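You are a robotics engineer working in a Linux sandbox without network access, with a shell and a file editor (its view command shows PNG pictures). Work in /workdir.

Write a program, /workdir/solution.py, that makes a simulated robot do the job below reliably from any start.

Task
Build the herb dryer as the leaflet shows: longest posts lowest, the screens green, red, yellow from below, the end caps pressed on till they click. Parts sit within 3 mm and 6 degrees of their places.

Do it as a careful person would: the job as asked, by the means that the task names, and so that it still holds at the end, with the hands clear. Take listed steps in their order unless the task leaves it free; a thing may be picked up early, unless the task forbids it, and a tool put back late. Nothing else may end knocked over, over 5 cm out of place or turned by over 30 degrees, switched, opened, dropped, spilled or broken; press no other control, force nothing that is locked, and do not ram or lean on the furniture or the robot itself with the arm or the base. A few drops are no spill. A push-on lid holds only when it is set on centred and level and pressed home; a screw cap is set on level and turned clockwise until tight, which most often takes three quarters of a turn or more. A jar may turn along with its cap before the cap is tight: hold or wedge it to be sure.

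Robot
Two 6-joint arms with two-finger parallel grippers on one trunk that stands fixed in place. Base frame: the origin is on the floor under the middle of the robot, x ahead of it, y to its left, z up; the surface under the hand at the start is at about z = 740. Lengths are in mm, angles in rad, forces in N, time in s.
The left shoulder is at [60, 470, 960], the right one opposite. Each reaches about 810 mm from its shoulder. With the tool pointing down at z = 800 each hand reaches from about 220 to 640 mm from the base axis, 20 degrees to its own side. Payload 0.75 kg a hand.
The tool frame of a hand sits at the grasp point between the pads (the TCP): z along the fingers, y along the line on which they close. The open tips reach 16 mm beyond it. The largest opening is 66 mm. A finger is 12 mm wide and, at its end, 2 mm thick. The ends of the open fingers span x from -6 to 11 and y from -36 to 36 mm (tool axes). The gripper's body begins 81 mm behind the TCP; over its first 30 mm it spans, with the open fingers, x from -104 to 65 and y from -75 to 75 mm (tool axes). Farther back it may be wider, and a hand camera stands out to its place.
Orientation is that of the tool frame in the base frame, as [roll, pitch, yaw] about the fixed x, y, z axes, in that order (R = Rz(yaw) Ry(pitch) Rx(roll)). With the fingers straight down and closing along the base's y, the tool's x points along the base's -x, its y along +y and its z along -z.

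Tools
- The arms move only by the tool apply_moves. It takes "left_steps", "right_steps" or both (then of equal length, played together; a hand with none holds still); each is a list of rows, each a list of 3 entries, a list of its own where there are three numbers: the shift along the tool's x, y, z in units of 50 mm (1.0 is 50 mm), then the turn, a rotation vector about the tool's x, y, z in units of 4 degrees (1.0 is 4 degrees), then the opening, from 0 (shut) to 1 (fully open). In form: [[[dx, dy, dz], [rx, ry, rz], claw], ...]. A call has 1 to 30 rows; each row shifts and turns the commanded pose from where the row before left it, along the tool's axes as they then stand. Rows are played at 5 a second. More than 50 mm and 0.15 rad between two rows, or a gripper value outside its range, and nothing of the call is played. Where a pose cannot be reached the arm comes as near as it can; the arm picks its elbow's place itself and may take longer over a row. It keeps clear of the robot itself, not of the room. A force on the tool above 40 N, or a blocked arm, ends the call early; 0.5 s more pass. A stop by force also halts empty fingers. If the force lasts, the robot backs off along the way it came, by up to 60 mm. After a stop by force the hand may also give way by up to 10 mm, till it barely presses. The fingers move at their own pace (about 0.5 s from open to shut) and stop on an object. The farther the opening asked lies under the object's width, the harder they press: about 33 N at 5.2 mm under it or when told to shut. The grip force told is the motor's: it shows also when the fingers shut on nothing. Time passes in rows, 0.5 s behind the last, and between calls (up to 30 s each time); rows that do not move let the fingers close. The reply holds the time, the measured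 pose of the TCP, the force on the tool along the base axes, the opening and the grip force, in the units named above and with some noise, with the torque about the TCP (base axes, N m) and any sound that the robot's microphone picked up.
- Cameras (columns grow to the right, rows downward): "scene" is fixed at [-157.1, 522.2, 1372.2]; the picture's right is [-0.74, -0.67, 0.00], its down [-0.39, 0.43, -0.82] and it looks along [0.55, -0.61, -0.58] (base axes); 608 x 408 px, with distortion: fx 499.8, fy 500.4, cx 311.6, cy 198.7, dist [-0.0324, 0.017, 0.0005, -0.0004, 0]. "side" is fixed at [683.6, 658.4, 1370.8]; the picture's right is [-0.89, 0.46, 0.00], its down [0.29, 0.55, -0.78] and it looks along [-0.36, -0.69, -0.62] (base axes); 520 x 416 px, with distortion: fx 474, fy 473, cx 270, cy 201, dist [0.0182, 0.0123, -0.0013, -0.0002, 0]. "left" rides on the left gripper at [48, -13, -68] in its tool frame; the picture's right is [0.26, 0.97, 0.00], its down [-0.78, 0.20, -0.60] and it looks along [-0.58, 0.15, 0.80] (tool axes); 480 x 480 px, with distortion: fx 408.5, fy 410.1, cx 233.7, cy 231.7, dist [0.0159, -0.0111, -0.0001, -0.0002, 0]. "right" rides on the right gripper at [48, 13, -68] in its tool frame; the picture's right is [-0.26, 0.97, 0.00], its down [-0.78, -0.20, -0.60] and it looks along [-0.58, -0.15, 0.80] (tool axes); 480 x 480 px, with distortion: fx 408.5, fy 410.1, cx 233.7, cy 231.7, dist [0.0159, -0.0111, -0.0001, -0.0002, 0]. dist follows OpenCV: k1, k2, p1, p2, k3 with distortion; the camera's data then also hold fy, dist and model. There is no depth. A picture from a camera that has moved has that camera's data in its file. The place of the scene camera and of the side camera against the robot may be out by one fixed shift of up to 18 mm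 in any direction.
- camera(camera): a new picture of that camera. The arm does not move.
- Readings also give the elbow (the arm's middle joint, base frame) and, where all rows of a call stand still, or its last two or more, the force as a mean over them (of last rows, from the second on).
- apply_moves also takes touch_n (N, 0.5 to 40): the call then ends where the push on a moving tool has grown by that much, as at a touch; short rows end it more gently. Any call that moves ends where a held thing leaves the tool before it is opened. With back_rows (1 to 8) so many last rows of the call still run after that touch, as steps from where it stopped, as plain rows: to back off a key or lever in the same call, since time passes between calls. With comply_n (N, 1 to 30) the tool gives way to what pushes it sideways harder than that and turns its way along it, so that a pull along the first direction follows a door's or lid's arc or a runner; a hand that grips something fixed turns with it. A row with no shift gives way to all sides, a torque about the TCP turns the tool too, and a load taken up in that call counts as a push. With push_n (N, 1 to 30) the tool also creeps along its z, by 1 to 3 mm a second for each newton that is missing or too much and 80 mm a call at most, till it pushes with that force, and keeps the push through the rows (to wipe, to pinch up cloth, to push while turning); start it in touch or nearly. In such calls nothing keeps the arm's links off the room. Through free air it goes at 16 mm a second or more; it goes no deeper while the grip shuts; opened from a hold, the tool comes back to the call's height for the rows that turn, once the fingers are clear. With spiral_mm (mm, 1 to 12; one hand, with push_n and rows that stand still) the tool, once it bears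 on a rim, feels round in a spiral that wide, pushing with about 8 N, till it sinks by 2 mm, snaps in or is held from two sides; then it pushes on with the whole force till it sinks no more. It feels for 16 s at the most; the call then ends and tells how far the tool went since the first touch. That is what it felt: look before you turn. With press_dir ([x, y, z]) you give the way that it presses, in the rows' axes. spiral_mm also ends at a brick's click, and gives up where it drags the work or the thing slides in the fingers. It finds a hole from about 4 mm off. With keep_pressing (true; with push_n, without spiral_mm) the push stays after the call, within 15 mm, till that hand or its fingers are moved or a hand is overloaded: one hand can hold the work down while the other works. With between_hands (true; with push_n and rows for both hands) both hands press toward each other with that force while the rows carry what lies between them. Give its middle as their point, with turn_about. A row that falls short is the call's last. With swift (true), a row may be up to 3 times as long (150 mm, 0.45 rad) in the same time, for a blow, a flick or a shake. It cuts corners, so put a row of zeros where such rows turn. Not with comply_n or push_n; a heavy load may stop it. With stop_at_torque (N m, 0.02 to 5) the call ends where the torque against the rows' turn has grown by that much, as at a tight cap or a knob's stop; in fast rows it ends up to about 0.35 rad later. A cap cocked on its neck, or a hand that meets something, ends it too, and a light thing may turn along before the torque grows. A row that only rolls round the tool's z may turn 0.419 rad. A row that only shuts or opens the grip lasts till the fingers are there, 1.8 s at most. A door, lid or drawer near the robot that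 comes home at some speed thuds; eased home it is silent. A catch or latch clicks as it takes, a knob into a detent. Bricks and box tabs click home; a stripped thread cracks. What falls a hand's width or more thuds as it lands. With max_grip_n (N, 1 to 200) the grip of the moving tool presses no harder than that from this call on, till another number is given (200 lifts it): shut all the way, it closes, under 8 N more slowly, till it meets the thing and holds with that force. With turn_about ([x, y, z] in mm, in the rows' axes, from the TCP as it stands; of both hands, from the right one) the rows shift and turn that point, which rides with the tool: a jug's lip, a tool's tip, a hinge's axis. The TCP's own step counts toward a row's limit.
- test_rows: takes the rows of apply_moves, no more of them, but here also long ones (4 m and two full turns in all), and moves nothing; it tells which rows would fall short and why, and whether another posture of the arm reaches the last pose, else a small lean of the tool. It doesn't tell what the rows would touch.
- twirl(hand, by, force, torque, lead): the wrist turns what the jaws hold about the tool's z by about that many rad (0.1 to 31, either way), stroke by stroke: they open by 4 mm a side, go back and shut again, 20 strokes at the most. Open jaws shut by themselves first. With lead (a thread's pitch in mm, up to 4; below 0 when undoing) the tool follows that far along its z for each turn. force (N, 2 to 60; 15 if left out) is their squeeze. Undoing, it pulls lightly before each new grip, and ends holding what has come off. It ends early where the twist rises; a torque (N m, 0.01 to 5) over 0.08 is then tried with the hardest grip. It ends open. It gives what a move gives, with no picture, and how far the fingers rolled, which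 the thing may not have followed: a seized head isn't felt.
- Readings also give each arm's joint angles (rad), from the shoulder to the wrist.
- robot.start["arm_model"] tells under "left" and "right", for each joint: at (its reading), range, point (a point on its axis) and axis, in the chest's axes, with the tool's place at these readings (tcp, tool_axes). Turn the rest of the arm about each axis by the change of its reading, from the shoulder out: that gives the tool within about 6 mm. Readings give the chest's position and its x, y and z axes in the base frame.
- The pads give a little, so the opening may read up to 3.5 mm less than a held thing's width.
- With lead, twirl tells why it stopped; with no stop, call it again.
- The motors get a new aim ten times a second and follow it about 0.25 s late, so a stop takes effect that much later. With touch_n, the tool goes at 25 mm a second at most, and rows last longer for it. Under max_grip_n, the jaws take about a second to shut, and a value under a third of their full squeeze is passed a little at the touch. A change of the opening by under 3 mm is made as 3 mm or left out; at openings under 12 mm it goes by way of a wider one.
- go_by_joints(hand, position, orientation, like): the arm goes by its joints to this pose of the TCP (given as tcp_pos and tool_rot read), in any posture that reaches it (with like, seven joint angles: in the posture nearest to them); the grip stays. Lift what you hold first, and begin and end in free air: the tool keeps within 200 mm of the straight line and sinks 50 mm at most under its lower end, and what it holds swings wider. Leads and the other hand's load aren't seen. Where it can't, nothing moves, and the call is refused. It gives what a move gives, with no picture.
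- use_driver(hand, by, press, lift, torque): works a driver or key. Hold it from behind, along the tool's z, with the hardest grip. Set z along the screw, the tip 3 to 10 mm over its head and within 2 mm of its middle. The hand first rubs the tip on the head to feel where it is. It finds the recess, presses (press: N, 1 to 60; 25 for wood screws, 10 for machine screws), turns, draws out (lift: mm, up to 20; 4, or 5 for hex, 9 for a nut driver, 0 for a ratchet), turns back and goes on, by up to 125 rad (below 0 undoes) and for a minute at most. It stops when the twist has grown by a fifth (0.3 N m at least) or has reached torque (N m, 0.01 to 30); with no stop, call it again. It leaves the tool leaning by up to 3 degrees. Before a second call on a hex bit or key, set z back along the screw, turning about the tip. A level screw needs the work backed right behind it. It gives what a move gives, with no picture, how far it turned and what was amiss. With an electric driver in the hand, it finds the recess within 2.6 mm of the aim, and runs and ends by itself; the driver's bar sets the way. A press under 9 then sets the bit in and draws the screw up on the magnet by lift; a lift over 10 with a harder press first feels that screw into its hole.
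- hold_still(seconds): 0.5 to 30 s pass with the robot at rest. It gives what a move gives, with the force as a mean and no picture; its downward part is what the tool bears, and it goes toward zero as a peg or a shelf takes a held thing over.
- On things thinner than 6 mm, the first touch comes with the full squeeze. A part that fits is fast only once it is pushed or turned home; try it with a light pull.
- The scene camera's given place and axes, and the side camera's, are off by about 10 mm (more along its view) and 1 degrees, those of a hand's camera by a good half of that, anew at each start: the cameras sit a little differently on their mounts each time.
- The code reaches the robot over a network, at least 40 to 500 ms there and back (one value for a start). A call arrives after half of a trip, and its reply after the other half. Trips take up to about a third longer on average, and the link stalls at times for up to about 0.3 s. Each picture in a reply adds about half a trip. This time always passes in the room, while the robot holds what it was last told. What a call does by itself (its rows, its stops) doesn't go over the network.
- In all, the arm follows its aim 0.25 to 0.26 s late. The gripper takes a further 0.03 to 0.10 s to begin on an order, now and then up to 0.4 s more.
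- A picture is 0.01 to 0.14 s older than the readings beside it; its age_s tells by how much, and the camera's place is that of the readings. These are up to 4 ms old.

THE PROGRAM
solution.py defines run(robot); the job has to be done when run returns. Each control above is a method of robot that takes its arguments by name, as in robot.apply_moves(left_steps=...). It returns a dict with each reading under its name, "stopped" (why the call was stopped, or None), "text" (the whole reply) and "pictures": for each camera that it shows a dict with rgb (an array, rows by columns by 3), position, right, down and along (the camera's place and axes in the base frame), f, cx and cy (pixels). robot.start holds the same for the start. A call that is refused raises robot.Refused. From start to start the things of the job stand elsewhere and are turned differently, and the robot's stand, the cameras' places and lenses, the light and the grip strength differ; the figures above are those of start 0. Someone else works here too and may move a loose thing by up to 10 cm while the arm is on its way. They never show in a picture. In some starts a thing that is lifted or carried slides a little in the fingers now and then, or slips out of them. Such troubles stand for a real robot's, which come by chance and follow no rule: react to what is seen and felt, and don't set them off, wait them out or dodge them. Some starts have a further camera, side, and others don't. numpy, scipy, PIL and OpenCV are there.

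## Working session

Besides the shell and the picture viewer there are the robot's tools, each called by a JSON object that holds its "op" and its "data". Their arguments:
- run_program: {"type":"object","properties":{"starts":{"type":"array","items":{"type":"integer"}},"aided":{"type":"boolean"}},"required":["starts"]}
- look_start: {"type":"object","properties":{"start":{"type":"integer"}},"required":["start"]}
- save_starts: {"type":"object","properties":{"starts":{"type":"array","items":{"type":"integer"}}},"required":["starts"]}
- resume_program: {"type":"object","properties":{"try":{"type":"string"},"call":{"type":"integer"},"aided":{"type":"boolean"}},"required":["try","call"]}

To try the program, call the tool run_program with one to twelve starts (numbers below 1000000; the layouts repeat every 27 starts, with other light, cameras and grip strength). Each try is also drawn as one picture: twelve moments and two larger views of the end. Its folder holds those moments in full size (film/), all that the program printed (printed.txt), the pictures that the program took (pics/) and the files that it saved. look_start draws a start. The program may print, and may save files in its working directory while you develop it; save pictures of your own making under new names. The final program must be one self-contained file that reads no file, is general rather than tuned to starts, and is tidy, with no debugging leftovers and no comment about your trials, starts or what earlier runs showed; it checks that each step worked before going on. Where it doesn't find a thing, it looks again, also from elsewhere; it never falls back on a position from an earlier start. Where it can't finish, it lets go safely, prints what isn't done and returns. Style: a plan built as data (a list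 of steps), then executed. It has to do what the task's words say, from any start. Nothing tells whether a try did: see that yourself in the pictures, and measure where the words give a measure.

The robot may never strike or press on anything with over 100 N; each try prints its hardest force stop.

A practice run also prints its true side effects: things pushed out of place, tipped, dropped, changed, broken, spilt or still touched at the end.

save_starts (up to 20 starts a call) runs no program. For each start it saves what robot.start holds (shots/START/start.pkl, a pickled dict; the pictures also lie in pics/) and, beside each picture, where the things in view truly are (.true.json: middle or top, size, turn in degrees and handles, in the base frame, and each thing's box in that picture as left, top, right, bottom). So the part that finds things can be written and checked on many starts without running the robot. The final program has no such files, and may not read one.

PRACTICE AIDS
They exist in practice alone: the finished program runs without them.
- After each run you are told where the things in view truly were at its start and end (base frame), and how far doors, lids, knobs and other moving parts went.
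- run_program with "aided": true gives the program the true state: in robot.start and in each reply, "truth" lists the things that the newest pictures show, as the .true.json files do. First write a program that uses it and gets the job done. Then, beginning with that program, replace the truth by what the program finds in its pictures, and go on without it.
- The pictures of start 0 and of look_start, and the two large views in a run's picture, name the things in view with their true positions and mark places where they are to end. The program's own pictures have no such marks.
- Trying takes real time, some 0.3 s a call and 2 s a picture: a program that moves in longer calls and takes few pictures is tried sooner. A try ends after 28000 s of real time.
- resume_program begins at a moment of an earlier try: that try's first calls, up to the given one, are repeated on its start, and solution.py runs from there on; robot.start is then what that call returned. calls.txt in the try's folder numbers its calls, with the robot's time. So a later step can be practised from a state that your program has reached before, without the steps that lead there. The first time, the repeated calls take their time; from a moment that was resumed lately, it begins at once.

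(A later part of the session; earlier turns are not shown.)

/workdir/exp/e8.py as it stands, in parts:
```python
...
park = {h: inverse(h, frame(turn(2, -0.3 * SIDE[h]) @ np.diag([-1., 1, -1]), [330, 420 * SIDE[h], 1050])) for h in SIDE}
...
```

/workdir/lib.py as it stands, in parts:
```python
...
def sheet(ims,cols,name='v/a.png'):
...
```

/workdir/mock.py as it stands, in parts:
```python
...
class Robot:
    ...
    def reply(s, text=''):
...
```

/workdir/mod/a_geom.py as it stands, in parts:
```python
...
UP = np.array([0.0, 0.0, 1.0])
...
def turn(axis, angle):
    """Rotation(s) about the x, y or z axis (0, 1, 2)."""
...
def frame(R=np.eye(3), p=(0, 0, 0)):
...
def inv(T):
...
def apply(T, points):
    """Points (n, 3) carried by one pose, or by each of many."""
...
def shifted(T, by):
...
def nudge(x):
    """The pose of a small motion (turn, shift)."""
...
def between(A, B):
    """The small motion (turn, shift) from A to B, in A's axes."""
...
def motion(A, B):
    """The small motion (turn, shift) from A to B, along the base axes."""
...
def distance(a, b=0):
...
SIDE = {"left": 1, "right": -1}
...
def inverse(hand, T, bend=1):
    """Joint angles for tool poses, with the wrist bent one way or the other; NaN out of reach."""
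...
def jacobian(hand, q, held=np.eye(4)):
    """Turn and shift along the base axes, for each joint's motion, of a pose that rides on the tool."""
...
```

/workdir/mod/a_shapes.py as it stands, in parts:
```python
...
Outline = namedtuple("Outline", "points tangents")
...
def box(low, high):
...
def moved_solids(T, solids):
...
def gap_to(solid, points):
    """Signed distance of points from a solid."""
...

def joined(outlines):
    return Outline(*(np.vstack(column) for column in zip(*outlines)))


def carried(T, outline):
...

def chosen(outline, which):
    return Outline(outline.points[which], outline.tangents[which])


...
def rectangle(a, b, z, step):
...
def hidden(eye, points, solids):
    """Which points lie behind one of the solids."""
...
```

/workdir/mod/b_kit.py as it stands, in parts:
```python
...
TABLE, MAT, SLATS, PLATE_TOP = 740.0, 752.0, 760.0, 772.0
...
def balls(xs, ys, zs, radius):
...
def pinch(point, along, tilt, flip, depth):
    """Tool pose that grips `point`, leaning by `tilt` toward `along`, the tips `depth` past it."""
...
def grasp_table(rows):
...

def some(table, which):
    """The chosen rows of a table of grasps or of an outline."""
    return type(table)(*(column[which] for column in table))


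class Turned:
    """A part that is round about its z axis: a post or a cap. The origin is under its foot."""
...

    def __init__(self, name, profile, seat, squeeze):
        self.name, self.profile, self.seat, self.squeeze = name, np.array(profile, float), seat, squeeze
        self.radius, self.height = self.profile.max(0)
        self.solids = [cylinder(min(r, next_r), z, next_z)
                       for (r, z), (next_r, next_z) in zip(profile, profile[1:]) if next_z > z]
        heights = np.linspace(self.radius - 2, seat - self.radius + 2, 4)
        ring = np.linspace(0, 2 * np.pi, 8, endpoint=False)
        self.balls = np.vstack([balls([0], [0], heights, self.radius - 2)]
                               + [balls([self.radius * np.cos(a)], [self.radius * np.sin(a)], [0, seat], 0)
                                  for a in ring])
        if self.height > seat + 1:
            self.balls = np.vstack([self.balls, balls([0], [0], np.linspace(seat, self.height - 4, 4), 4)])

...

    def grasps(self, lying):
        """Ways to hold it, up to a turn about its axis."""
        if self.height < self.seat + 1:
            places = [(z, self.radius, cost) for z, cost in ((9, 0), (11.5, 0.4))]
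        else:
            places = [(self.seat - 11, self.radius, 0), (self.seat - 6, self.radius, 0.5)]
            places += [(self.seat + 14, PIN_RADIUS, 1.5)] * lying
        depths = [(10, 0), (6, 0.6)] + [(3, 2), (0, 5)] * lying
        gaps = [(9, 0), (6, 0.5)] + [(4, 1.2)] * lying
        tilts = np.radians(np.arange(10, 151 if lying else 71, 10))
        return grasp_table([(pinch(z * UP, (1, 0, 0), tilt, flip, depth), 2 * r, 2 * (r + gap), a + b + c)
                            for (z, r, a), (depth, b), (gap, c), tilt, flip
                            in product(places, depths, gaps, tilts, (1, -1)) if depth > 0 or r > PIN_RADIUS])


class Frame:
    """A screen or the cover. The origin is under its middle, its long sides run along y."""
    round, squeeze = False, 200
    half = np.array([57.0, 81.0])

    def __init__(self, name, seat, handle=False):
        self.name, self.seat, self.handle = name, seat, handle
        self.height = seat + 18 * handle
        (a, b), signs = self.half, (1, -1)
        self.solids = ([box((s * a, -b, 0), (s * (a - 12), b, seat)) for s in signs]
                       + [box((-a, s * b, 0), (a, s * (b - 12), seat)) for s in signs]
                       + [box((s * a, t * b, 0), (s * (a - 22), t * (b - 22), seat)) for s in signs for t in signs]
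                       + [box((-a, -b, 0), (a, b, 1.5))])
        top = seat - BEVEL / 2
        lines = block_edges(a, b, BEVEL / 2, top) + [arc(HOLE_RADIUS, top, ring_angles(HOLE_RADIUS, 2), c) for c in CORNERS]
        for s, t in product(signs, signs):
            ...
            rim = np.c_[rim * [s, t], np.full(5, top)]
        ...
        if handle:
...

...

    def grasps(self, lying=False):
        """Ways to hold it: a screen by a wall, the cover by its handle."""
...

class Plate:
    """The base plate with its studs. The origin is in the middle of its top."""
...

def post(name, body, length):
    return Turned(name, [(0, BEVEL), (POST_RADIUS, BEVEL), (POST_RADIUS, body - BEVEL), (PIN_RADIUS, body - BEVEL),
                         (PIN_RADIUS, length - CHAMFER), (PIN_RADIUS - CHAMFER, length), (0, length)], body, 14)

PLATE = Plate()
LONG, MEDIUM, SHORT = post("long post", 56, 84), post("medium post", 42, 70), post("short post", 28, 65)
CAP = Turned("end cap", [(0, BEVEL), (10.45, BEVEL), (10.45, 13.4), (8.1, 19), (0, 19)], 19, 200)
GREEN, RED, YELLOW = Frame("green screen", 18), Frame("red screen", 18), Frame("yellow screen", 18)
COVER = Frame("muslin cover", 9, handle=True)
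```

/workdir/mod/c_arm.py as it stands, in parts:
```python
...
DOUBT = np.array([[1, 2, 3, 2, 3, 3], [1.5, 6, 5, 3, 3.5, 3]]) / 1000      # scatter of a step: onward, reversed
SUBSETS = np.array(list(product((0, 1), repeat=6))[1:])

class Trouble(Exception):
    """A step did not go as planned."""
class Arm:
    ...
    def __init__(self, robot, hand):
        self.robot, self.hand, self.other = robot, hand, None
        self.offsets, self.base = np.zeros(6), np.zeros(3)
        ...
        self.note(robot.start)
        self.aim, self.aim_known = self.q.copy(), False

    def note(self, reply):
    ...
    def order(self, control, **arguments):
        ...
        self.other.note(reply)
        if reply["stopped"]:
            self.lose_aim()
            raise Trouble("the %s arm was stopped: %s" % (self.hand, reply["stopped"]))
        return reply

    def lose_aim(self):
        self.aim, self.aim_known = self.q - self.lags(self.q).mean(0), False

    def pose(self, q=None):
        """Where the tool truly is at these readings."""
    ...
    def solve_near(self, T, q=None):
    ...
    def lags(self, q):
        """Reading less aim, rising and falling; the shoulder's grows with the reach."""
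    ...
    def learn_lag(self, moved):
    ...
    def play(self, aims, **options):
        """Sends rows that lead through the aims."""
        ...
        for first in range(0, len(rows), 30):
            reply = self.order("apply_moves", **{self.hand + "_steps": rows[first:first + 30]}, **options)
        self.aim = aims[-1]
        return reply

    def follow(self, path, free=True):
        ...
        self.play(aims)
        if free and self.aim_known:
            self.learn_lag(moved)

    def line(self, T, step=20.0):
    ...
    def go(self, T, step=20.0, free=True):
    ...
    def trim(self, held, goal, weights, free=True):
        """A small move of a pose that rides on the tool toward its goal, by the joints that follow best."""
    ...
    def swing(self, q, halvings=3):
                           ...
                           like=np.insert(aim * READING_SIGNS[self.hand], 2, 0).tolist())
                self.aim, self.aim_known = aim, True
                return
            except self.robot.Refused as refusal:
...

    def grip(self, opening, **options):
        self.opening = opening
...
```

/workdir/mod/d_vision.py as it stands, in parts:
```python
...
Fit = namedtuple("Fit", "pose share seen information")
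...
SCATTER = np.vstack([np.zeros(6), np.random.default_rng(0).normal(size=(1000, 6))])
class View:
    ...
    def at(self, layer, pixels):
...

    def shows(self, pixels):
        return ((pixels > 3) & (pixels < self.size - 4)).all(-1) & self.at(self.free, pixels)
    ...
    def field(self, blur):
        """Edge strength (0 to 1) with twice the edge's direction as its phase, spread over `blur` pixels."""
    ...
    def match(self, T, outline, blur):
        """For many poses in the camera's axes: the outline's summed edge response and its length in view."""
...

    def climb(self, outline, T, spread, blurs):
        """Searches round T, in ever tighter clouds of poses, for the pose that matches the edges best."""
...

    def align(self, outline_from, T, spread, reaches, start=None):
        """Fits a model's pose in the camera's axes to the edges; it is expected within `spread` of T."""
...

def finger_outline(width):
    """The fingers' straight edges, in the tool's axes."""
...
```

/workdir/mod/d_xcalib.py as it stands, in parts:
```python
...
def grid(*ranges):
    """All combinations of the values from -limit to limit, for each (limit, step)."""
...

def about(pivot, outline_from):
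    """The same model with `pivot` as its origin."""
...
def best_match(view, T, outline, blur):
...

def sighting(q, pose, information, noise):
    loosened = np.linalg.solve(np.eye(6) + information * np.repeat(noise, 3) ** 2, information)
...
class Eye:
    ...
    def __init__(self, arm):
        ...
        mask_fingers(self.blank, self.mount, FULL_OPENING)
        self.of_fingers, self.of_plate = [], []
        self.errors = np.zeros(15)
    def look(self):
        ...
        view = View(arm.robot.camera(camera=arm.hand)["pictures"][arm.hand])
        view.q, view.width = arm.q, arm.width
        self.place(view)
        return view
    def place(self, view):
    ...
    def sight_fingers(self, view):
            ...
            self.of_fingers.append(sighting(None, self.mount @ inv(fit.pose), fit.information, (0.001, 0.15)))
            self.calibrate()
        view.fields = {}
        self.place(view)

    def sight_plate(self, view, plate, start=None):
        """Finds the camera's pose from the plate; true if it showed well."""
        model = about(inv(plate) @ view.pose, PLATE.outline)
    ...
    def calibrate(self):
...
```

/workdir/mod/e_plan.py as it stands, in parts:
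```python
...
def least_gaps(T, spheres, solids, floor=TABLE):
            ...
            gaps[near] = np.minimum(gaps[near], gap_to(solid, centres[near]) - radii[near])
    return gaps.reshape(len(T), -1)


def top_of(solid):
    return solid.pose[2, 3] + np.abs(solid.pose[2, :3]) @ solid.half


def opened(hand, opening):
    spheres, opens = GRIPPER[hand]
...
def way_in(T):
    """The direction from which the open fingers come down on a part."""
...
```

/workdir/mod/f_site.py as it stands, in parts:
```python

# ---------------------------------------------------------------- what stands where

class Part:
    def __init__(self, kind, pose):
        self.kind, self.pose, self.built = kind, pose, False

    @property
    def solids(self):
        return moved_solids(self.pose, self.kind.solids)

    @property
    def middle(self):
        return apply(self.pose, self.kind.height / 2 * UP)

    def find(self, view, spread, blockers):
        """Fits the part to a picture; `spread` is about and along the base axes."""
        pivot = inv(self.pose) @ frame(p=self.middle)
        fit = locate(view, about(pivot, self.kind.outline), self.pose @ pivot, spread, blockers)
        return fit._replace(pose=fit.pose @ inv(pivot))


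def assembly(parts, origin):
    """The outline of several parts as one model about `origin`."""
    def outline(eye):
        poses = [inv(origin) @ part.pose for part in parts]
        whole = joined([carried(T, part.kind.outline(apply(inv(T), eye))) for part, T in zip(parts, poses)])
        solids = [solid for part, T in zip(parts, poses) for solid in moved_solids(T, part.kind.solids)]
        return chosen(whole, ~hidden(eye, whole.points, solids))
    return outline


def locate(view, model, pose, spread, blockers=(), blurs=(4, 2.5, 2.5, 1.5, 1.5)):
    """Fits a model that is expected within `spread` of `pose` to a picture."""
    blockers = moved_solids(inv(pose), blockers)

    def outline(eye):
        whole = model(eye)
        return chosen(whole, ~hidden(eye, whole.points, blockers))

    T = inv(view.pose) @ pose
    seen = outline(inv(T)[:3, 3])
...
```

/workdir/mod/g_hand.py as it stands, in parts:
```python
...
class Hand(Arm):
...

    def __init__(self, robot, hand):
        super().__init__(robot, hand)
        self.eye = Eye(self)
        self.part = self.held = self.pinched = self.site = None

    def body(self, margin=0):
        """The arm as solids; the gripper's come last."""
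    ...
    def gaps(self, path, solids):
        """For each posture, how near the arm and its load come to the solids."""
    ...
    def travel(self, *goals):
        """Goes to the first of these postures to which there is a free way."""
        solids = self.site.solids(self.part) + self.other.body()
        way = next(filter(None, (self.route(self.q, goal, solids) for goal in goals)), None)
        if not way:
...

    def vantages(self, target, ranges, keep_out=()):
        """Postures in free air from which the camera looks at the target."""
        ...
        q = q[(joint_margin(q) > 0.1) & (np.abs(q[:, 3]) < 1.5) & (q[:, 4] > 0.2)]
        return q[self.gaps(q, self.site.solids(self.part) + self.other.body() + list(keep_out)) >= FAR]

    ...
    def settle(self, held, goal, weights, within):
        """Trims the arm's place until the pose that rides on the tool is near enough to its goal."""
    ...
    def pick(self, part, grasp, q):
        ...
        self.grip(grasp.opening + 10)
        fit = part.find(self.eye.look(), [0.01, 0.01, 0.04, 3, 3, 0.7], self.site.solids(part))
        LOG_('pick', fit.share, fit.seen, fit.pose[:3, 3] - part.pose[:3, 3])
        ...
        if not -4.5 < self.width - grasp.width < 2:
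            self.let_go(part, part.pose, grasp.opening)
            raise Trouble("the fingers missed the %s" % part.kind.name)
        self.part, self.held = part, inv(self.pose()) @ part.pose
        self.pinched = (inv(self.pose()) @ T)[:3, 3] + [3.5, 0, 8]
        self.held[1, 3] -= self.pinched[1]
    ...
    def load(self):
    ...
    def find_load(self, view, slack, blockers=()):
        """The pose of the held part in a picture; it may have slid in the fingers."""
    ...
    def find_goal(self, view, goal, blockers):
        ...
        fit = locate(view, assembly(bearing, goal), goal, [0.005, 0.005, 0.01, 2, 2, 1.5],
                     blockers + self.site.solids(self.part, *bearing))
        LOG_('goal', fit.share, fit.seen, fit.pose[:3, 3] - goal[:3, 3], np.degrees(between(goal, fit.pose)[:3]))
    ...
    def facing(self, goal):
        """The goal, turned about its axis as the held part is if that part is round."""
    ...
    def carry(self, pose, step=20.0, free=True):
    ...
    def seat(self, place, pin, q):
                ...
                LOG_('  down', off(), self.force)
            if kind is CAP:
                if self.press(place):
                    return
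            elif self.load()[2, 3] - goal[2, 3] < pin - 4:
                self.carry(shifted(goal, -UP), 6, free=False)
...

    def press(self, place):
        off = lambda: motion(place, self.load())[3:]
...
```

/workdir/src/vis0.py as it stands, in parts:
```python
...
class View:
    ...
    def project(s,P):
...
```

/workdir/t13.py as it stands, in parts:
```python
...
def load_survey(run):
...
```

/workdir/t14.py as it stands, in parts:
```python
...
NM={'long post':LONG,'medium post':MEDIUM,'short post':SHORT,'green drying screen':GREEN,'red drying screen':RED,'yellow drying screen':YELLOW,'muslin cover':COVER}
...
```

```bash
cd /workdir; python - <<'E'
import re
def sub(path, pairs):
    s=open(path).read()
    for a,b in pairs:
        assert a in s,(path,a[:60]); s=s.replace(a,b)
    open(path,'w').write(s)

# ---- shapes: one row-chooser for tables
sub('mod/a_shapes.py',[('''def chosen(outline, which):
    return Outline(outline.points[which], outline.tangents[which])
''','''def chosen(table, which):
    """Some rows of an outline or of another table."""
    return type(table)(*(column[which] for column in table))


def thinned(outline, count):
    return chosen(outline, np.linspace(0, len(outline.points) - 1, min(count, len(outline.points))).astype(int))
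'''),('''def joined(outlines):''','''def top_of(solid):
    return solid.pose[2, 3] + np.abs(solid.pose[2, :3]) @ solid.half


def joined(outlines):''')])
sub('mod/e_plan.py',[('''def top_of(solid):
    return solid.pose[2, 3] + np.abs(solid.pose[2, :3]) @ solid.half


''',''),('return gaps.reshape(len(T), -1)','return gaps.reshape(len(T), spheres.shape[-2])')])
sub('mod/b_kit.py',[('''

def some(table, which):
    """The chosen rows of a table of grasps or of an outline."""
    return type(table)(*(column[which] for column in table))
''',''),
("def __init__(self, name, profile, seat, squeeze):\n        self.name, self.profile, self.seat, self.squeeze = name, np.array(profile, float), seat, squeeze\n",
 "def __init__(self, name, colour, profile, seat, squeeze):\n        self.name, self.colour, self.seat, self.squeeze = name, np.array(colour), seat, squeeze\n        self.profile, self.count, self.anchor = np.array(profile, float), 4, seat / 2 * UP\n"),
('''    def grasps(self, lying):''','''    def rests(self, fallen):
        """The turns in which it may rest, and the height of its anchor in each."""
        if not fallen:
            return [(np.eye(3), self.seat / 2)]
        lying = [(turn(2, yaw) @ turn(1, np.pi / 2), self.radius) for yaw in np.radians(np.arange(0, 360, 12))]
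        return self.rests(False) + lying + [(turn(0, np.pi), self.seat / 2)] * (self is CAP)

    def grasps(self, lying):'''),
('''    def __init__(self, name, seat, handle=False):
        self.name, self.seat, self.handle = name, seat, handle
''','''    def __init__(self, name, colour, seat, handle=False):
        self.name, self.colour, self.seat, self.handle = name, np.array(colour), seat, handle
        self.count, self.anchor = 1, np.array([51, 0, seat])
'''),
('''    def grasps(self, lying=False):''','''    def rests(self, fallen):
        """The turns in which it may rest, and the height of its anchor in each."""
        return [(turn(2, yaw), self.seat + (SLATS - MAT) * (not fallen)) for yaw in np.radians(np.arange(-90, 90, 5))]

    def grasps(self, lying=False):'''),
('def post(name, body, length):\n    return Turned(name, [','def post(name, colour, body, length):\n    return Turned(name, colour, ['),
('''PLATE = Plate()
LONG, MEDIUM, SHORT = post("long post", 56, 84), post("medium post", 42, 70), post("short post", 28, 65)
CAP = Turned("end cap", [''','''# Colours are red, green and blue as multiples of the plate's grey.
PLATE, MAT_SLAB = Plate(), Mat()
LONG = post("long post", (0.95, 0.6, 0.35), 56, 84)
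MEDIUM = post("medium post", (1.5, 1.22, 0.88), 42, 70)
SHORT = post("short post", (0.47, 0.37, 0.3), 28, 65)
CAP = Turned("end cap", (0.36, 0.82, 1.5), ['''),
('''GREEN, RED, YELLOW = Frame("green screen", 18), Frame("red screen", 18), Frame("yellow screen", 18)
COVER = Frame("muslin cover", 9, handle=True)''','''GREEN = Frame("green screen", (0.8, 1.5, 0.92), 18)
RED = Frame("red screen", (1.75, 0.53, 0.67), 18)
YELLOW = Frame("yellow screen", (2.35, 1.9, 0.52), 18)
COVER = Frame("muslin cover", (2.3, 2.25, 2.15), 9, handle=True)'''),
('''def post(name''','''class Mat:
    """The work mat. The origin is in the middle of its top."""
    name, height = "mat", 0
    half = np.array([170.0, 400])
    solids = [box((*-half, TABLE - MAT), (*half, 0))]

    def outline(self, eye):
        return joined(rectangle(*self.half, 0, 8))


def post(name''')])

# ---- vision: climb over several views
s=open('mod/d_vision.py').read()
a=s.index('    def climb(self'); b=s.index('    def align(self')
s=s[:a]+s[b:]
s=s.replace('''def finger_outline(width):''','''def merits(sights, changes, blur):
    """How well a model matches for each change of its pose; a sight is a view, an outline and a pose in the camera's axes."""
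    sums, lengths = sum(np.array(view.match(T @ changes, outline, blur)) for view, outline, T in sights)
    return sums / (lengths + 0.3 * sum(len(outline.points) for _, outline, _ in sights))


def climb(sights, spread, blurs):
    """Searches in ever tighter clouds for the change of a model's pose that matches the edges best."""
    middle, shape = np.zeros(6), np.eye(6)
    for blur in blurs:
        tries = middle + SCATTER @ shape.T
        elite = tries[np.argsort(0.002 * (tries ** 2).sum(1) - merits(sights, nudge(tries * spread), blur))[:25]]
        middle = elite[0]
        shape = np.linalg.cholesky(0.7 * np.cov(elite.T) + 0.05 * shape @ shape.T)
    return nudge(middle * spread)


def finger_outline(width):''')
open('mod/d_vision.py','w').write(s)
E
grep -n "climb\|best_match" mod/*.py
```

```text
mod/d_vision.py:134:def climb(sights, spread, blurs):
mod/d_xcalib.py:24:def best_match(view, T, outline, blur):
mod/d_xcalib.py:68:            start = best_match(view, frame(p=grid((15, 0.8), (15, 0.8), (14, 2))), thinned(outline, 50), 3)
mod/d_xcalib.py:81:            start = best_match(view, frame(rot(grid((0.09, 0.006), (0.09, 0.006), (0.06, 0.02)))), outline, 2.5)
mod/d_xcalib.py:83:            start = view.climb(carried(inv(middle), outline), start @ middle, [0.02, 0.02, 0.015, 2, 2, 6],
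mod/d_xcalib.py:129:    near = [view.climb(thinned(PLATE.outline(inv(T)[:3, 3]), 120), T, [0.05, 0.05, 0.04, 8, 8, 12], (4, 4, 2.5, 2.5, 1.5, 1.5))
mod/f_site.py:46:    fit = view.align(outline, T, spread, (4, 3, 2, 2), view.climb(thinned(seen, 140), T, np.array(spread), blurs))
```

```bash
cd /workdir; cat > edit.py <<'E'
def sub(path, pairs):
    s=open(path).read()
    for a,b in pairs:
        assert a in s,(path,a[:60]); s=s.replace(a,b)
    open(path,'w').write(s)
def cut(path,a,b,new):
    s=open(path).read(); i=s.index(a); j=s.index(b,i) if b else len(s)
    open(path,'w').write(s[:i]+new+s[j:])
E
python - <<'E'
from edit import *
sub('mod/d_vision.py',[('def merits(sights, changes, blur):','def merits(sights, changes, blur, enough=None):'),
('    return sums / (lengths + 0.3 * sum(len(outline.points) for _, outline, _ in sights))','    return sums / (lengths + (enough or 0.3 * lengths.max() + 1e-6))'),
('''    def shows(self, pixels):''','''    def project(self, points):
        """Where points in the base frame show."""
        return self.pixels(apply(inv(self.pose), points))

    def shows(self, pixels):'''),
])
cut('mod/d_xcalib.py','def thinned(','def about(','')
cut('mod/d_xcalib.py','def best_match(','def sighting(','''def best_match(view, T, outline, blur):
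    return T[np.argmax(merits([(view, outline, np.eye(4))], T, blur))]


''')
sub('mod/d_xcalib.py',[('''            start = view.climb(carried(inv(middle), outline), start @ middle, [0.02, 0.02, 0.015, 2, 2, 6],
                               (2.5, 2.5, 1.5, 1.5)) @ inv(middle)''','''            sight = view, carried(inv(middle), outline), start @ middle
            start = start @ middle @ climb([sight], [0.02, 0.02, 0.015, 2, 2, 6], (2.5, 2.5, 1.5, 1.5)) @ inv(middle)'''),
('''    near = [view.climb(thinned(PLATE.outline(inv(T)[:3, 3]), 120), T, [0.05, 0.05, 0.04, 8, 8, 12], (4, 4, 2.5, 2.5, 1.5, 1.5))
            for _, T in found[:5]]''','''    near = [T @ climb([(view, thinned(PLATE.outline(inv(T)[:3, 3]), 120), T)], [0.05, 0.05, 0.04, 8, 8, 12],
                      (4, 4, 2.5, 2.5, 1.5, 1.5)) for _, T in found[:5]]'''),
('''        self.of_fingers, self.of_plate = [], []''','''        self.of_fingers, self.of_plate, self.greys = [], [], []'''),
('''        view.q, view.width = arm.q, arm.width
''','''        view.q, view.width, view.grey = arm.q, arm.width, np.median(self.greys or [np.ones(3)], axis=0)
'''),
('''        self.calibrate()
        return True
''','''        self.calibrate()
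        self.place(view)
        pixels = view.project(apply(plate, np.c_[grid((40, 20), (60, 20)), np.zeros(35)]))
        self.greys += list(view.at(view.image, pixels)[view.shows(pixels)])
        return True
''')])
open('mod/f_site.py','w').write('''

# ---------------------------------------------------------------- what stands where

BLURS = (4, 2.5, 2.5, 1.5, 1.5)


def unblocked(model, pose, blockers):
    """The model at this pose, less what the blockers hide."""
    blockers = moved_solids(inv(pose), blockers)

    def outline(eye):
        whole = model(eye)
        return chosen(whole, ~hidden(eye, whole.points, blockers))
    return outline


def sights_of(views, model, pose, count):
    """For each view that shows some of the model: the view, its outline there, and its pose in the camera's axes."""
    sights = []
    for view in views:
        T = inv(view.pose) @ pose
        outline = model(inv(T)[:3, 3])
        outline = chosen(outline, distance(view.pixels(apply(T, outline.points)), view.centre) < 0.7 * view.size[0])
        if view.shows(view.pixels(apply(T, outline.points))).sum() >= 6:
            sights.append((view, thinned(outline, count), T))
    return sights


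def locate(view, model, pose, spread, blockers=(), blurs=BLURS):
    """Fits a model that is expected within `spread` of `pose` to a picture."""
    model = unblocked(model, pose, blockers)
    sights = sights_of([view], model, pose, 140)
    if not sights:
        return Fit(pose, 0.0, 0.0, None)
    T = inv(view.pose) @ pose
    fit = view.align(model, T, spread, (4, 3, 2, 2), T @ climb(sights, spread, blurs))
    return fit._replace(pose=view.pose @ fit.pose)


def locate_in(views, model, pose, spread, blockers=(), blurs=BLURS):
    """Fits a model to several pictures, whose cameras may each be a little off."""
    sights = sights_of(views, unblocked(model, pose, blockers), pose, 60)
    if not sights:
        return Fit(pose, 0.0, 0.0, None)
    pose = pose @ climb(sights, spread, blurs)
    fits = [locate(view, model, pose, [0.005, 0.005, 0.005, 1.2, 1.2, 1.2], blockers, ()) for view, _, _ in sights]
    seen, shares = np.array([(fit.seen, fit.share) for fit in fits]).T
    change = (seen * shares) @ between(pose, np.array([fit.pose for fit in fits])) / (seen @ shares + 20)
    return Fit(pose @ nudge(change), seen @ shares / (seen.sum() + 10), seen.sum(), None)


class Part:
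    def __init__(self, kind, pose):
        self.kind, self.pose = kind, pose

    @property
    def solids(self):
        return moved_solids(self.pose, self.kind.solids)

    @property
    def middle(self):
        return apply(self.pose, self.kind.height / 2 * UP)

    @property
    def upright(self):
        return self.pose[2, 2] > 0.95

    def find(self, fitter, pictures, spread, blockers):
        """Fits the part with `locate` or `locate_in`; `spread` is about and along the base axes."""
        pivot = inv(self.pose) @ frame(p=self.middle)
        fit = fitter(pictures, about(pivot, self.kind.outline), self.pose @ pivot, spread, blockers)
        return fit._replace(pose=fit.pose @ inv(pivot))

    def overlaps(self, other):
        points = apply(self.pose, self.kind.balls[:, :3])
        return any((gap_to(solid, points) - self.kind.balls[:, 3]).min() < -5 for solid in other.solids)


def assembly(parts, origin):
    """The outline of several parts as one model about `origin`."""
    def outline(eye):
        poses = [inv(origin) @ part.pose for part in parts]
        whole = joined([carried(T, part.kind.outline(apply(inv(T), eye))) for part, T in zip(parts, poses)])
        solids = [solid for part, T in zip(parts, poses) for solid in moved_solids(T, part.kind.solids)]
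        return chosen(whole, ~hidden(eye, whole.points, solids))
    return outline


def solids_of(parts, *without):
    return [solid for part in parts if part not in without for solid in part.solids]


def floor_under(points, solids):
    """The points, set down on the highest solid under each."""
    z = np.full(len(points), TABLE)
    for solid in solids:
        near = np.flatnonzero(distance(points[:, :2], solid.pose[:2, 3]) < distance(solid.half))
        over = near[gap_to(solid, np.c_[points[near, :2], np.full(len(near), solid.pose[2, 3])]) < 0]
        z[over] = np.maximum(z[over], top_of(solid))
    return np.c_[points[:, :2], z]


def tinted(views, colour, points):
    """Which points have about this colour in the pictures that show them."""
    votes, counts = np.zeros((2, len(points)))
    for view in views:
        pixels = view.project(points)
        ratio = np.log((view.at(view.image, pixels) + 4) / (view.grey * colour + 4))
        shade, shown = ratio.mean(1), view.shows(pixels)
        votes += shown & (np.hypot(distance(ratio - shade[:, None]) / 0.33, shade / 0.6) < 1)
        counts += shown
    return votes > 0.39 * counts


def candidates(views, kind, spots, fallen, count):
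    """The parts of this kind, resting at some of the spots, that match the pictures best."""
    rests, found = kind.rests(fallen), []
    coloured = {height: spots[tinted(views, kind.colour, spots + height * UP)] for height in {height for _, height in rests}}
    for R, height in rests:
        anchors = coloured[height] + height * UP
        cells = np.floor(anchors / (70 if kind.round else 250)) @ [1, 100, 10000]
        for cell in np.unique(cells):
            here = anchors[cells == cell]
            pose = frame(R, here.mean(0) - R @ kind.anchor)
            sights = sights_of(views, kind.outline, pose, 36)
            if sights:
                changes = frame(p=(here - here.mean(0)) @ R)
                merit = merits(sights, changes, 2.5, 20)
                found += [(merit[i], pose @ changes[i]) for i in np.argsort(-merit)[:40]]
    parts = []
    for _, pose in sorted(found, key=lambda entry: -entry[0]):
        if all(distance(Part(kind, pose).middle, part.middle) > 12 for part in parts):
            parts.append(Part(kind, pose))
            if len(parts) == count:
                break
    return parts


class Site:
    """The mat, the dryer as far as it is built, the loose parts, and the room that the arms keep out of."""

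    def __init__(self):
        self.mat, self.dryer, self.loose = None, [], []
        self.keep_out = [box((200, -700, TABLE), (900, 700, 950))]
        self.clear = np.zeros((0, 3))

    def solids(self, *without):
        return self.keep_out + solids_of(filter(None, [self.mat] + self.dryer + self.loose), *without)

    def bearing(self):
        """The parts that make up the dryer's top, on which the next part is set."""
        top = max(i for i, part in enumerate(self.dryer) if part.kind is PLATE or not part.kind.round)
        return self.dryer[top:]

    def missing(self, kind):
        return kind.count - sum(part.kind is kind for part in self.dryer + self.loose)

    def find_mat(self, views):
        plate = self.dryer[0].pose
        start = shifted(plate, (MAT - PLATE_TOP) * UP)
        changes = grid((0.1, 0.02), (120, 4), (120, 4))
        changes = frame(turn(2, changes[:, 0]), np.c_[changes[:, 1:], np.zeros(len(changes))])
        start = start @ changes[merits(sights_of(views, MAT_SLAB.outline, start, 30), changes, 4).argmax()]
        fit = locate_in(views, MAT_SLAB.outline, start, [1e-4, 1e-4, 0.01, 3, 3, 0.1])
        LOG_('mat', fit.share, between(plate, fit.pose))
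        self.mat = Part(MAT_SLAB, fit.pose)

    def find_parts(self, views, kinds):
        """Adds to the loose parts those that are missing and show in the pictures; upright ones first."""
        grid_points = apply(self.mat.pose, np.c_[grid((290, 3), (510, 3)), np.zeros(193 * 341)])
        for fallen, least in ((False, 0.7), (True, 0.55)):
            known = self.dryer + self.loose
            spots, blockers, fits = floor_under(grid_points, self.mat.solids + solids_of(known)), solids_of(known), []
            for kind in filter(self.missing, kinds):
                for part in candidates(views, kind, spots, fallen, 2 * self.missing(kind) + 2 + 4 * fallen):
                    tilt = 0.002 if part.upright and kind.round else 0.06 if kind.round else 0.02
                    fit = part.find(locate_in, views, [tilt, tilt, 0.06, 3, 3, 20 * tilt + 0.3], blockers)
                    fits.append((fit.share, Part(kind, fit.pose), fit.seen))
            for share, part, seen in sorted(fits, key=lambda entry: -entry[0]):
                take = share > least and self.missing(part.kind) and not any(map(part.overlaps, self.dryer + self.loose))
                LOG_('  +' if take else '  -', part.kind.name, share, seen, part.middle, part.pose[:3, 2], 'over' * any(map(part.overlaps, self.dryer + self.loose)))
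                if take:
                    self.loose.append(part)
''')
E
cat > t16.py <<'E'
from t14 import *
QUIET=[0]
def LOG_(*a): 
    if a[0]=='  -' and (a[-1]=='over' or a[2]<0.4): return
    if a[0]=='  +' and a[2]>0.8 and QUIET[0]: return
    print(*['%.2f'%x if isinstance(x,(float,np.floating)) else x for x in a])
import lib; lib.LOG_=LOG_
def prep(run):
    V,plate,truth=load_survey(run)
    for h in SIDE:
        g=[]
        for v in V:
            if v.hand==h: px=v.project(apply(plate,np.c_[grid((40,20),(60,20)),np.zeros(35)])); g+=list(v.at(v.image,px)[v.shows(px)])
        for v in V:
            if v.hand==h: v.grey=np.median(g,0) if g else np.full(3,80.)
    return V,plate,truth
KINDS=(GREEN,RED,YELLOW,COVER,LONG,MEDIUM,SHORT,CAP)
if __name__=='__main__':
  QUIET[0]=len(sys.argv)>2
  for run in sys.argv[1:]:
    V,plate,truth=prep(run); s=Site(); s.dryer=[Part(PLATE,plate)]; t0=time.time(); s.find_mat(V); t1=time.time(); s.find_parts(V,KINDS)
    err=[]
    for t in truth:
        if t['name'] in NM:
            c=[p.middle-t['centre'] for p in s.loose if p.kind is NM[t['name']]]; err.append(round(min(distance(c)),1) if c else None)
    print('==',run,'time %.0f %.0f'%(t1-t0,time.time()-t1),'missing',[k.name for k in KINDS if s.missing(k)],'err',np.array(err,float))
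E
OMP_NUM_THREADS=1 python t16.py 012_start12
```

```text
mat 0.94 [ -0.    -0.     0.   -24.6   -0.38 -20.26]
  + yellow screen 0.98 1876.65 [560.01 265.24 769.47] [-0.  0.  1.] 
  + red screen 0.95 1677.10 [ 561.11 -345.99  769.87] [-0. -0.  1.] 
  + green screen 0.93 1637.46 [410.06 265.28 769.49] [ 0. -0.  1.] 
  + long post 0.92 344.13 [590.17  88.04 794.1 ] [0. 0. 1.] 
  + long post 0.91 261.16 [430.05 140.09 794.03] [-0.  0.  1.] 
  + long post 0.90 297.30 [ 511.19 -220.98  794.21] [-0.  0.  1.] 
  + short post 0.90 252.88 [ 343.6  -225.03  784.36] [-0.  0.  1.] 
  + short post 0.88 289.72 [ 467.95 -187.83  784.59] [-0. -0.  1.] 
  + medium post 0.88 257.70 [ 391.75 -156.89  786.73] [0. 0. 1.] 
  + medium post 0.88 375.25 [497.28 143.01 786.93] [-0.  0.  1.] 
  + long post 0.87 342.87 [ 511.26 -168.73  794.16] [-0.  0.  1.] 
  + muslin cover 0.87 2068.65 [ 410.68 -346.2   774.68] [-0.01  0.    1.  ] 
  + medium post 0.85 196.57 [322.31 197.25 786.75] [-0.  0.  1.] 
  + short post 0.84 371.39 [647.16 227.29 784.9 ] [0. 0. 1.] 
  + short post 0.82 126.12 [303.96  87.15 772.24] [ 0. -0.  1.] 
  + end cap 0.80 115.50 [ 383.71 -196.13  761.05] [-0. -0.  1.] 
  + end cap 0.79 123.12 [402.08  35.91 761.42] [-0.  0.  1.] 
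  + end cap 0.78 152.19 [380.34 -14.   761.39] [-0. -0.  1.] 
  + end cap 0.73 128.49 [373.48 -52.86 761.33] [-0.  0.  1.] 
  - long post 0.53 333.99 [597.1   68.98 792.32] [ 0. -0.  1.] 
  - medium post 0.46 152.19 [760.29 -77.49 774.64] [ 0. -0.  1.] 
  - medium post 0.42 218.12 [755.17   1.85 776.31] [ 0. -0.  1.] 
  - medium post 0.41 218.10 [757.91   5.03 774.99] [-0. -0.  1.] 
  - short post 0.40 207.61 [ 757.47 -116.13  771.84] [ 0. -0.  1.] 
  + medium post 0.72 350.73 [ 698.41 -234.76  751.42] [ 1.   -0.01  0.04] 
  - medium post 0.54 186.12 [ 390.87 -434.46  756.3 ] [ 0.99 -0.02  0.15] 
  - medium post 0.47 266.65 [ 412.98 -436.79  762.29] [ 0.99  0.08 -0.06] 
  - medium post 0.43 328.59 [731.95 -45.24 748.93] [-0.15 -0.99  0.02] 
  - medium post 0.43 319.81 [732.59 -28.83 748.97] [-0.15 -0.99  0.01] 
  - medium post 0.41 423.76 [715.91 187.65 748.69] [0.07 1.   0.04] 
== 012_start12 time 1 63 missing [] err [0.2 1.6 0.1 1.5 0.6 1.7 0.5 1.2 0.3 1.7 1.4 1.  1.2 0.3 0.5 2.2]
```

```bash
cd /workdir
python - <<'E'
from edit import *
# ---------------- arm
sub('mod/c_arm.py',[("        self.aim, self.aim_known = self.q.copy(), False\n","        self.aim = self.q\n"),
('''        if reply["stopped"]:
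            self.lose_aim()
''','''        if self.cap and "snap" in str(reply.get("heard")):
            self.cap.clicked = True
        if reply["stopped"]:
            self.aim = self.q
'''),
('''        return reply

    def lose_aim(self):
        self.aim, self.aim_known = self.q - self.lags(self.q).mean(0), False
''',''),
("self.robot, self.hand, self.other = robot, hand, None","self.robot, self.hand, self.other, self.cap = robot, hand, None, None"),
('''            reply = self.order("apply_moves"''','''            self.order("apply_moves"'''),
('''        self.aim = aims[-1]
        return reply
''','''        self.aim = aims[-1]
'''),
('''        if free and self.aim_known:
            self.learn_lag(moved)
''','''        if free:
            if distance(self.pose()[:3, 3], self.pose(path[-1])[:3, 3]) > 25:
                raise Trouble("the %s arm fell short" % self.hand)
            self.learn_lag(moved)
'''),
("                self.aim, self.aim_known = aim, True\n","                self.aim = aim\n"),
('''SUBSETS =''','''STIFFNESS = np.array([43, 265, 227, 10.4, 37, 10.4]) * 1000                # of the joints, in N mm per rad
SUBSETS ='''),
('''    def grip(self''','''    def bear_down(self, forces, enough):
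        """Pushes straight down ever harder, holding the joints in place, until `enough()`; then eases off."""
        q, aim, held = self.q, self.aim, np.zeros(6)
        give = -jacobian(self.hand, q)[5] / STIFFNESS
        for force in forces:
            self.play([aim + force * give + held] * 2)
            held += 0.7 * (q - self.q) * [1, 0, 1, 1, 1, 1]
            LOG_('  push', force, motion(self.pose(q), self.pose())[3:], self.force, 1000 * (self.q - q), 1000 * held, enough())
            if enough():
                break
        self.play(list(np.linspace(self.aim, aim, 4)[1:]))

    def grip(self''')])
# ---------------- kit
cut('mod/b_kit.py','    def grasps(self, lying):','class Frame:','''    def grasps(self, lying=False):
        """Ways to hold it, up to a turn about its axis. Standing, it is best held steeply with the camera behind."""
        places = [(9, 0), (11.5, 0.4)] if self is CAP else [(self.seat - 11, 0), (self.seat - 6, 0.5)]
        depths = [(6, 0), (3.5, 1.5), (1.5, 4)] if lying else [(10, 0), (6, 0.6)]
        tilts = np.radians(np.arange(30, 151, 10) if lying else np.arange(10, 71, 10))
        return grasp_table([(pinch(z * UP, (1, 0, 0), tilt, flip, depth), 2 * self.radius, 2 * (self.radius + gap),
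                             a + b + c + (0 if lying else 5 * max(tilt - 0.5, 0) + 0.5 * (flip < 0)))
                            for (z, a), (depth, b), (gap, c), tilt, flip
                            in product(places, depths, [(9, 0), (5.5, 0.6)], tilts, (1, -1))])

    def presses(self):
        """Poses in which the shut fingertips stand just over its top."""
        return grasp_table([(pinch(self.height * UP - [3, 0, -5], (1, 0, 0), tilt, 1, 0), 0, 0, 5 * tilt)
                            for tilt in np.radians(np.arange(0, 61, 10))])


''')
sub('mod/b_kit.py',[("self.height * UP - [3, 0, -5]","self.height * UP + [3, 0, 6]")])
# ---------------- hand
sub('mod/g_hand.py',[("part.find(self.eye.look(), [0.01, 0.01, 0.04, 3, 3, 0.7], self.site.solids(part))","part.find(locate, self.eye.look(), [0.012, 0.012, 0.04, 3, 3, 0.7], self.site.solids(part))"),
("            self.let_go(part, part.pose, grasp.opening)\n","            self.let_go(grasp.opening)\n"),
("        self.part, self.held = part, inv(self.pose()) @ part.pose\n","        self.part, self.held, self.grasp = part, inv(self.pose()) @ part.pose, grasp\n        self.site.loose.remove(part)\n"),
("self.part = self.held = self.pinched = self.site = None","self.site, self.part, self.held, self.grasp, self.pinched = site, None, None, None, None"),
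("    def __init__(self, robot, hand):\n        super()","    def __init__(self, robot, hand, site):\n        super()"),
("solids = self.site.solids(self.part) + self.other.body()\n","solids = self.site.solids() + self.other.body()\n"),
("self.site.solids(self.part) + self.other.body() + list","self.site.solids() + self.other.body() + list"),
("blockers + self.site.solids(self.part, *bearing)","blockers + solids_of(self.site.dryer + self.site.loose, *bearing)"),
("[0.012, 0.012, 0.04, 3, 3, 0.7], self.site.solids(part))","[0.012, 0.012, 0.04, 3, 3, 0.7], self.site.blockers(part))"),
("blockers + solids_of(self.site.dryer + self.site.loose, *bearing)","blockers + self.site.blockers(*bearing)"),
('''            if kind is CAP:
                if self.press(place):
                    return
            elif self.load()''','''            if self.load()'''),
('''    def vantages(''','''    def park(self):
        q = inverse(self.hand, frame(turn(2, -0.3 * SIDE[self.hand]) @ turn(1, np.pi), [330, 420 * SIDE[self.hand], 1070]))
        if distance(self.q, q) > 0.2:
            self.travel(q)

    def vantages('''),
])
cut('mod/g_hand.py','    def press(self, place):',None,'''    def set_down(self, pose, q):
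        """Lowers the held part to a free spot and lets go of it."""
        self.travel(self.solve_near(shifted(self.pose(q), 40 * UP), q))
        if self.part.kind.round:
            self.held = inv(self.pose()) @ self.find_load(self.eye.look(), 0.6)
        pose = self.facing(pose)
        self.carry(shifted(pose, 12 * UP), 10)
        self.carry(shifted(pose, 2 * UP), 4, free=False)
        for _ in range(2):
            self.trim(self.held, shifted(pose, -0.5 * UP), np.array([30, 30, 30, 0.4, 0.4, 1]), free=False)
            LOG_('  set', motion(pose, self.load()) * [57, 57, 57, 1, 1, 1], self.force)
        self.leave(self.site.loose, shifted(pose, motion(pose, self.load())[3:] * [1, 1, 0]))

    def leave(self, parts, pose):
        """Lets go of the held part, which now belongs to `parts` and stands at this pose."""
        self.part.pose = pose
        parts.append(self.part)
        self.part = None
        self.let_go(self.grasp.opening)

    def let_go(self, opening):
        self.grip(opening)
        T = self.pose()
        self.go(shifted(T, 45 * way_in(T)), 10)

    def press(self, cap, q):
        """Presses a cap home with the shut fingertips."""
        T = self.pose(q)
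        self.grip(0)
        self.travel(self.solve_near(shifted(T, 25 * UP), q))
        self.go(shifted(T, 5 * UP), 10)
        self.settle(np.eye(4), shifted(T, 2 * UP), np.array([10, 10, 4, 1, 1, 0.5]), 1.5)
        self.go(shifted(T, -5 * UP), 3, free=False)
        LOG_('touch', motion(T, self.pose())[3:], self.force)
        self.bear_down(np.arange(6, 35, 4), lambda: cap.clicked)
        self.go(shifted(self.pose(), 30 * UP), 10)
''')
# ---------------- site
sub('mod/f_site.py',[("        self.kind, self.pose = kind, pose\n","        self.kind, self.pose, self.clicked = kind, pose, False\n"),
('''    def bearing(self):''','''    def blockers(self, *without):
        return solids_of(self.dryer + self.loose, *without)

    def bearing(self):'''),
('''class Site:''','''def search_round(views, model, pose):
    """Fits a level model that may lie far from `pose`."""
    changes = grid((0.5, 0.025), (130, 4), (130, 4))
    changes = frame(turn(2, changes[:, 0]), np.c_[changes[:, 1:], np.zeros(len(changes))])
    pose = pose @ changes[merits(sights_of(views, model, pose, 30), changes, 4).argmax()]
    return locate_in(views, model, pose, [1e-4, 1e-4, 0.012, 3, 3, 0.1])


class Site:''')])
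cut('mod/f_site.py','    def find_mat(self',None,'''    def find_mat(self, views):
        """Finds the mat, and keeps the arms away from whatever stands round it."""
        fit = search_round(views, MAT_SLAB.outline, shifted(self.dryer[0].pose, (MAT - PLATE_TOP) * UP))
        LOG_('mat', fit.share, between(self.dryer[0].pose, fit.pose))
        if fit.share < 0.5:
            raise Trouble("the mat does not show")
        self.mat, (a, b) = Part(MAT_SLAB, fit.pose), MAT_SLAB.half
        round_it = [box((a + 68, -900, -12), (900, 900, 200))]
        for side in (1, -1):
            round_it += [box((a + 25, side * b, -12), (900, side * 900, 130)), box((-a, side * (b + 45), -12), (a, side * 900, 25))]
        self.keep_out = moved_solids(fit.pose, round_it)

    def check_dryer(self, views):
        """Finds the dryer again; returns those of its top parts that are not in their places, and forgets them."""
        plate = self.dryer[0].pose
        model = assembly(self.dryer, plate)
        fit = locate_in(views, model, plate, [1e-4, 1e-4, 0.01, 2, 2, 0.1])
        LOG_('dryer', fit.share, between(plate, fit.pose))
        if fit.share < 0.6:
            fit = max(fit, search_round(views, model, plate), key=lambda fit: fit.share)
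            LOG_('dryer', fit.share, between(plate, fit.pose))
        if fit.share < 0.4:
            raise Trouble("the dryer does not show")
        if distance(between(plate, fit.pose) * [0, 0, 100, 1, 1, 0]) > 2:
            for part in self.dryer:
                part.pose = fit.pose @ inv(plate) @ part.pose
        top = self.bearing()[1:] or self.dryer[1:][-1:]
        astray = [part for part in top if not self.in_place(part, locate_in, views)]
        self.dryer = [part for part in self.dryer if part not in astray]
        return astray

    def in_place(self, part, fitter, pictures, blockers=()):
        fit = part.find(fitter, pictures, [0.02, 0.02, 0.02, 1.5, 1.5, 1.5], self.blockers(part) + list(blockers))
        off = motion(part.pose, fit.pose)
        LOG_('  end', fit.share, fit.seen, off * [57, 57, 57, 1, 1, 1])
        return fit.share > 0.6 and distance(off[3:]) < 3.5 and distance(off[:3]) < 0.07

    def find_parts(self, views, kinds, suspects=()):
        """Adds to the loose parts those that are missing and show in the pictures; upright ones first."""
        points = apply(self.mat.pose, np.c_[grid((290, 3), (510, 3)), np.zeros(193 * 341)])
        for fallen, least in ((False, 0.7), (True, 0.57)):
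            blockers, fits = self.blockers(), []
            spots = floor_under(points, self.mat.solids + blockers)
            for kind in filter(self.missing, kinds):
                parts = candidates(views, kind, spots, fallen, 2 * self.missing(kind) + 4 * fallen + 1)
                for part in parts + [part for part in suspects if fallen and part.kind is kind]:
                    for tilt, sink, doubt in [(0.002 if kind.round else 0.01, 0.5, 0), (0.12, 4, 0.05)][:1 + fallen]:
                        fit = part.find(locate_in, views, [tilt, tilt, 0.06, 3, 3, sink], blockers)
                        fits.append((fit.share - doubt, Part(kind, fit.pose), fit.seen))
            for share, part, seen in sorted(fits, key=lambda entry: -entry[0]):
                take = share > least and self.missing(part.kind) and not any(map(part.overlaps, self.dryer + self.loose))
                LOG_('  +' if take else '  -', part.kind.name, share, seen, part.middle, part.pose[:3, 2], 'over' * any(map(part.overlaps, self.dryer + self.loose)))
                if take:
                    self.loose.append(part)

    def find_room(self, views):
        """Notes how far the bare mat reaches round each of its points."""
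        points = apply(self.mat.pose, np.c_[grid(*zip(MAT_SLAB.half, (2, 2))), np.zeros(171 * 401)])
        plain, counts = np.zeros((2, len(points)))
        for view in views:
            pixels = view.project(points)
            plain += view.shows(pixels) & (view.at(cv2.blur(np.abs(view.field(0)), (3, 3)), pixels) < 0.25)
            counts += view.shows(pixels)
        bare = (plain > 0.6 * counts) & (floor_under(points, self.blockers())[:, 2] < MAT)
        self.room = 2 * cv2.distanceTransform(np.pad(bare.reshape(171, 401), 1).astype(np.uint8), cv2.DIST_L2, 5)[1:-1, 1:-1]

    def room_at(self, points):
        index = np.round((apply(inv(self.mat.pose), points)[:, :2] + MAT_SLAB.half) / 2).astype(int)
        return self.room[tuple(np.clip(index, 0, np.array(self.room.shape) - 1).T)]
''')
sub('mod/f_site.py',[('''        self.mat, self.dryer, self.loose = None, [], []
        self.keep_out = [box((200, -700, TABLE), (900, 700, 950))]
        self.clear = np.zeros((0, 3))
''','''        self.mat, self.room, self.dryer, self.loose = None, None, [], []
        self.keep_out = [box((560, -900, 0), (1500, 900, 950))]
''')])
E
cat > t17.py <<'E'
from t16 import *
ims=[]
for run in sys.argv[1:]:
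    V,plate,truth=prep(run); s=Site(); s.dryer=[Part(PLATE,plate)]; t0=time.time(); s.find_mat(V); print(time.time()-t0)
    for t in truth:
        if t['name'] in NM and not t['tilt']: s.loose.append(Part(NM[t['name']],frame(p=[*t['centre'][:2],t['foot_top_z'][0]])))
    s.find_room(V); im=cv2.applyColorMap(np.clip(s.room[::-1,::-1]*6,0,255).astype(np.uint8),cv2.COLORMAP_JET); im[s.room[::-1,::-1]==0]=0; ims.append(cv2.resize(im,None,fx=2,fy=2))
sheet(ims,1)
E
OMP_NUM_THREADS=1 python t17.py 012_start12 012_start7
```

```text
mat 0.93 [ -0.    -0.     0.   -24.6   -0.39 -20.25]
1.765822172164917
mat 0.94 [ -0.     0.    -0.   -25.16   0.01 -20.61]
1.6497366428375244
```

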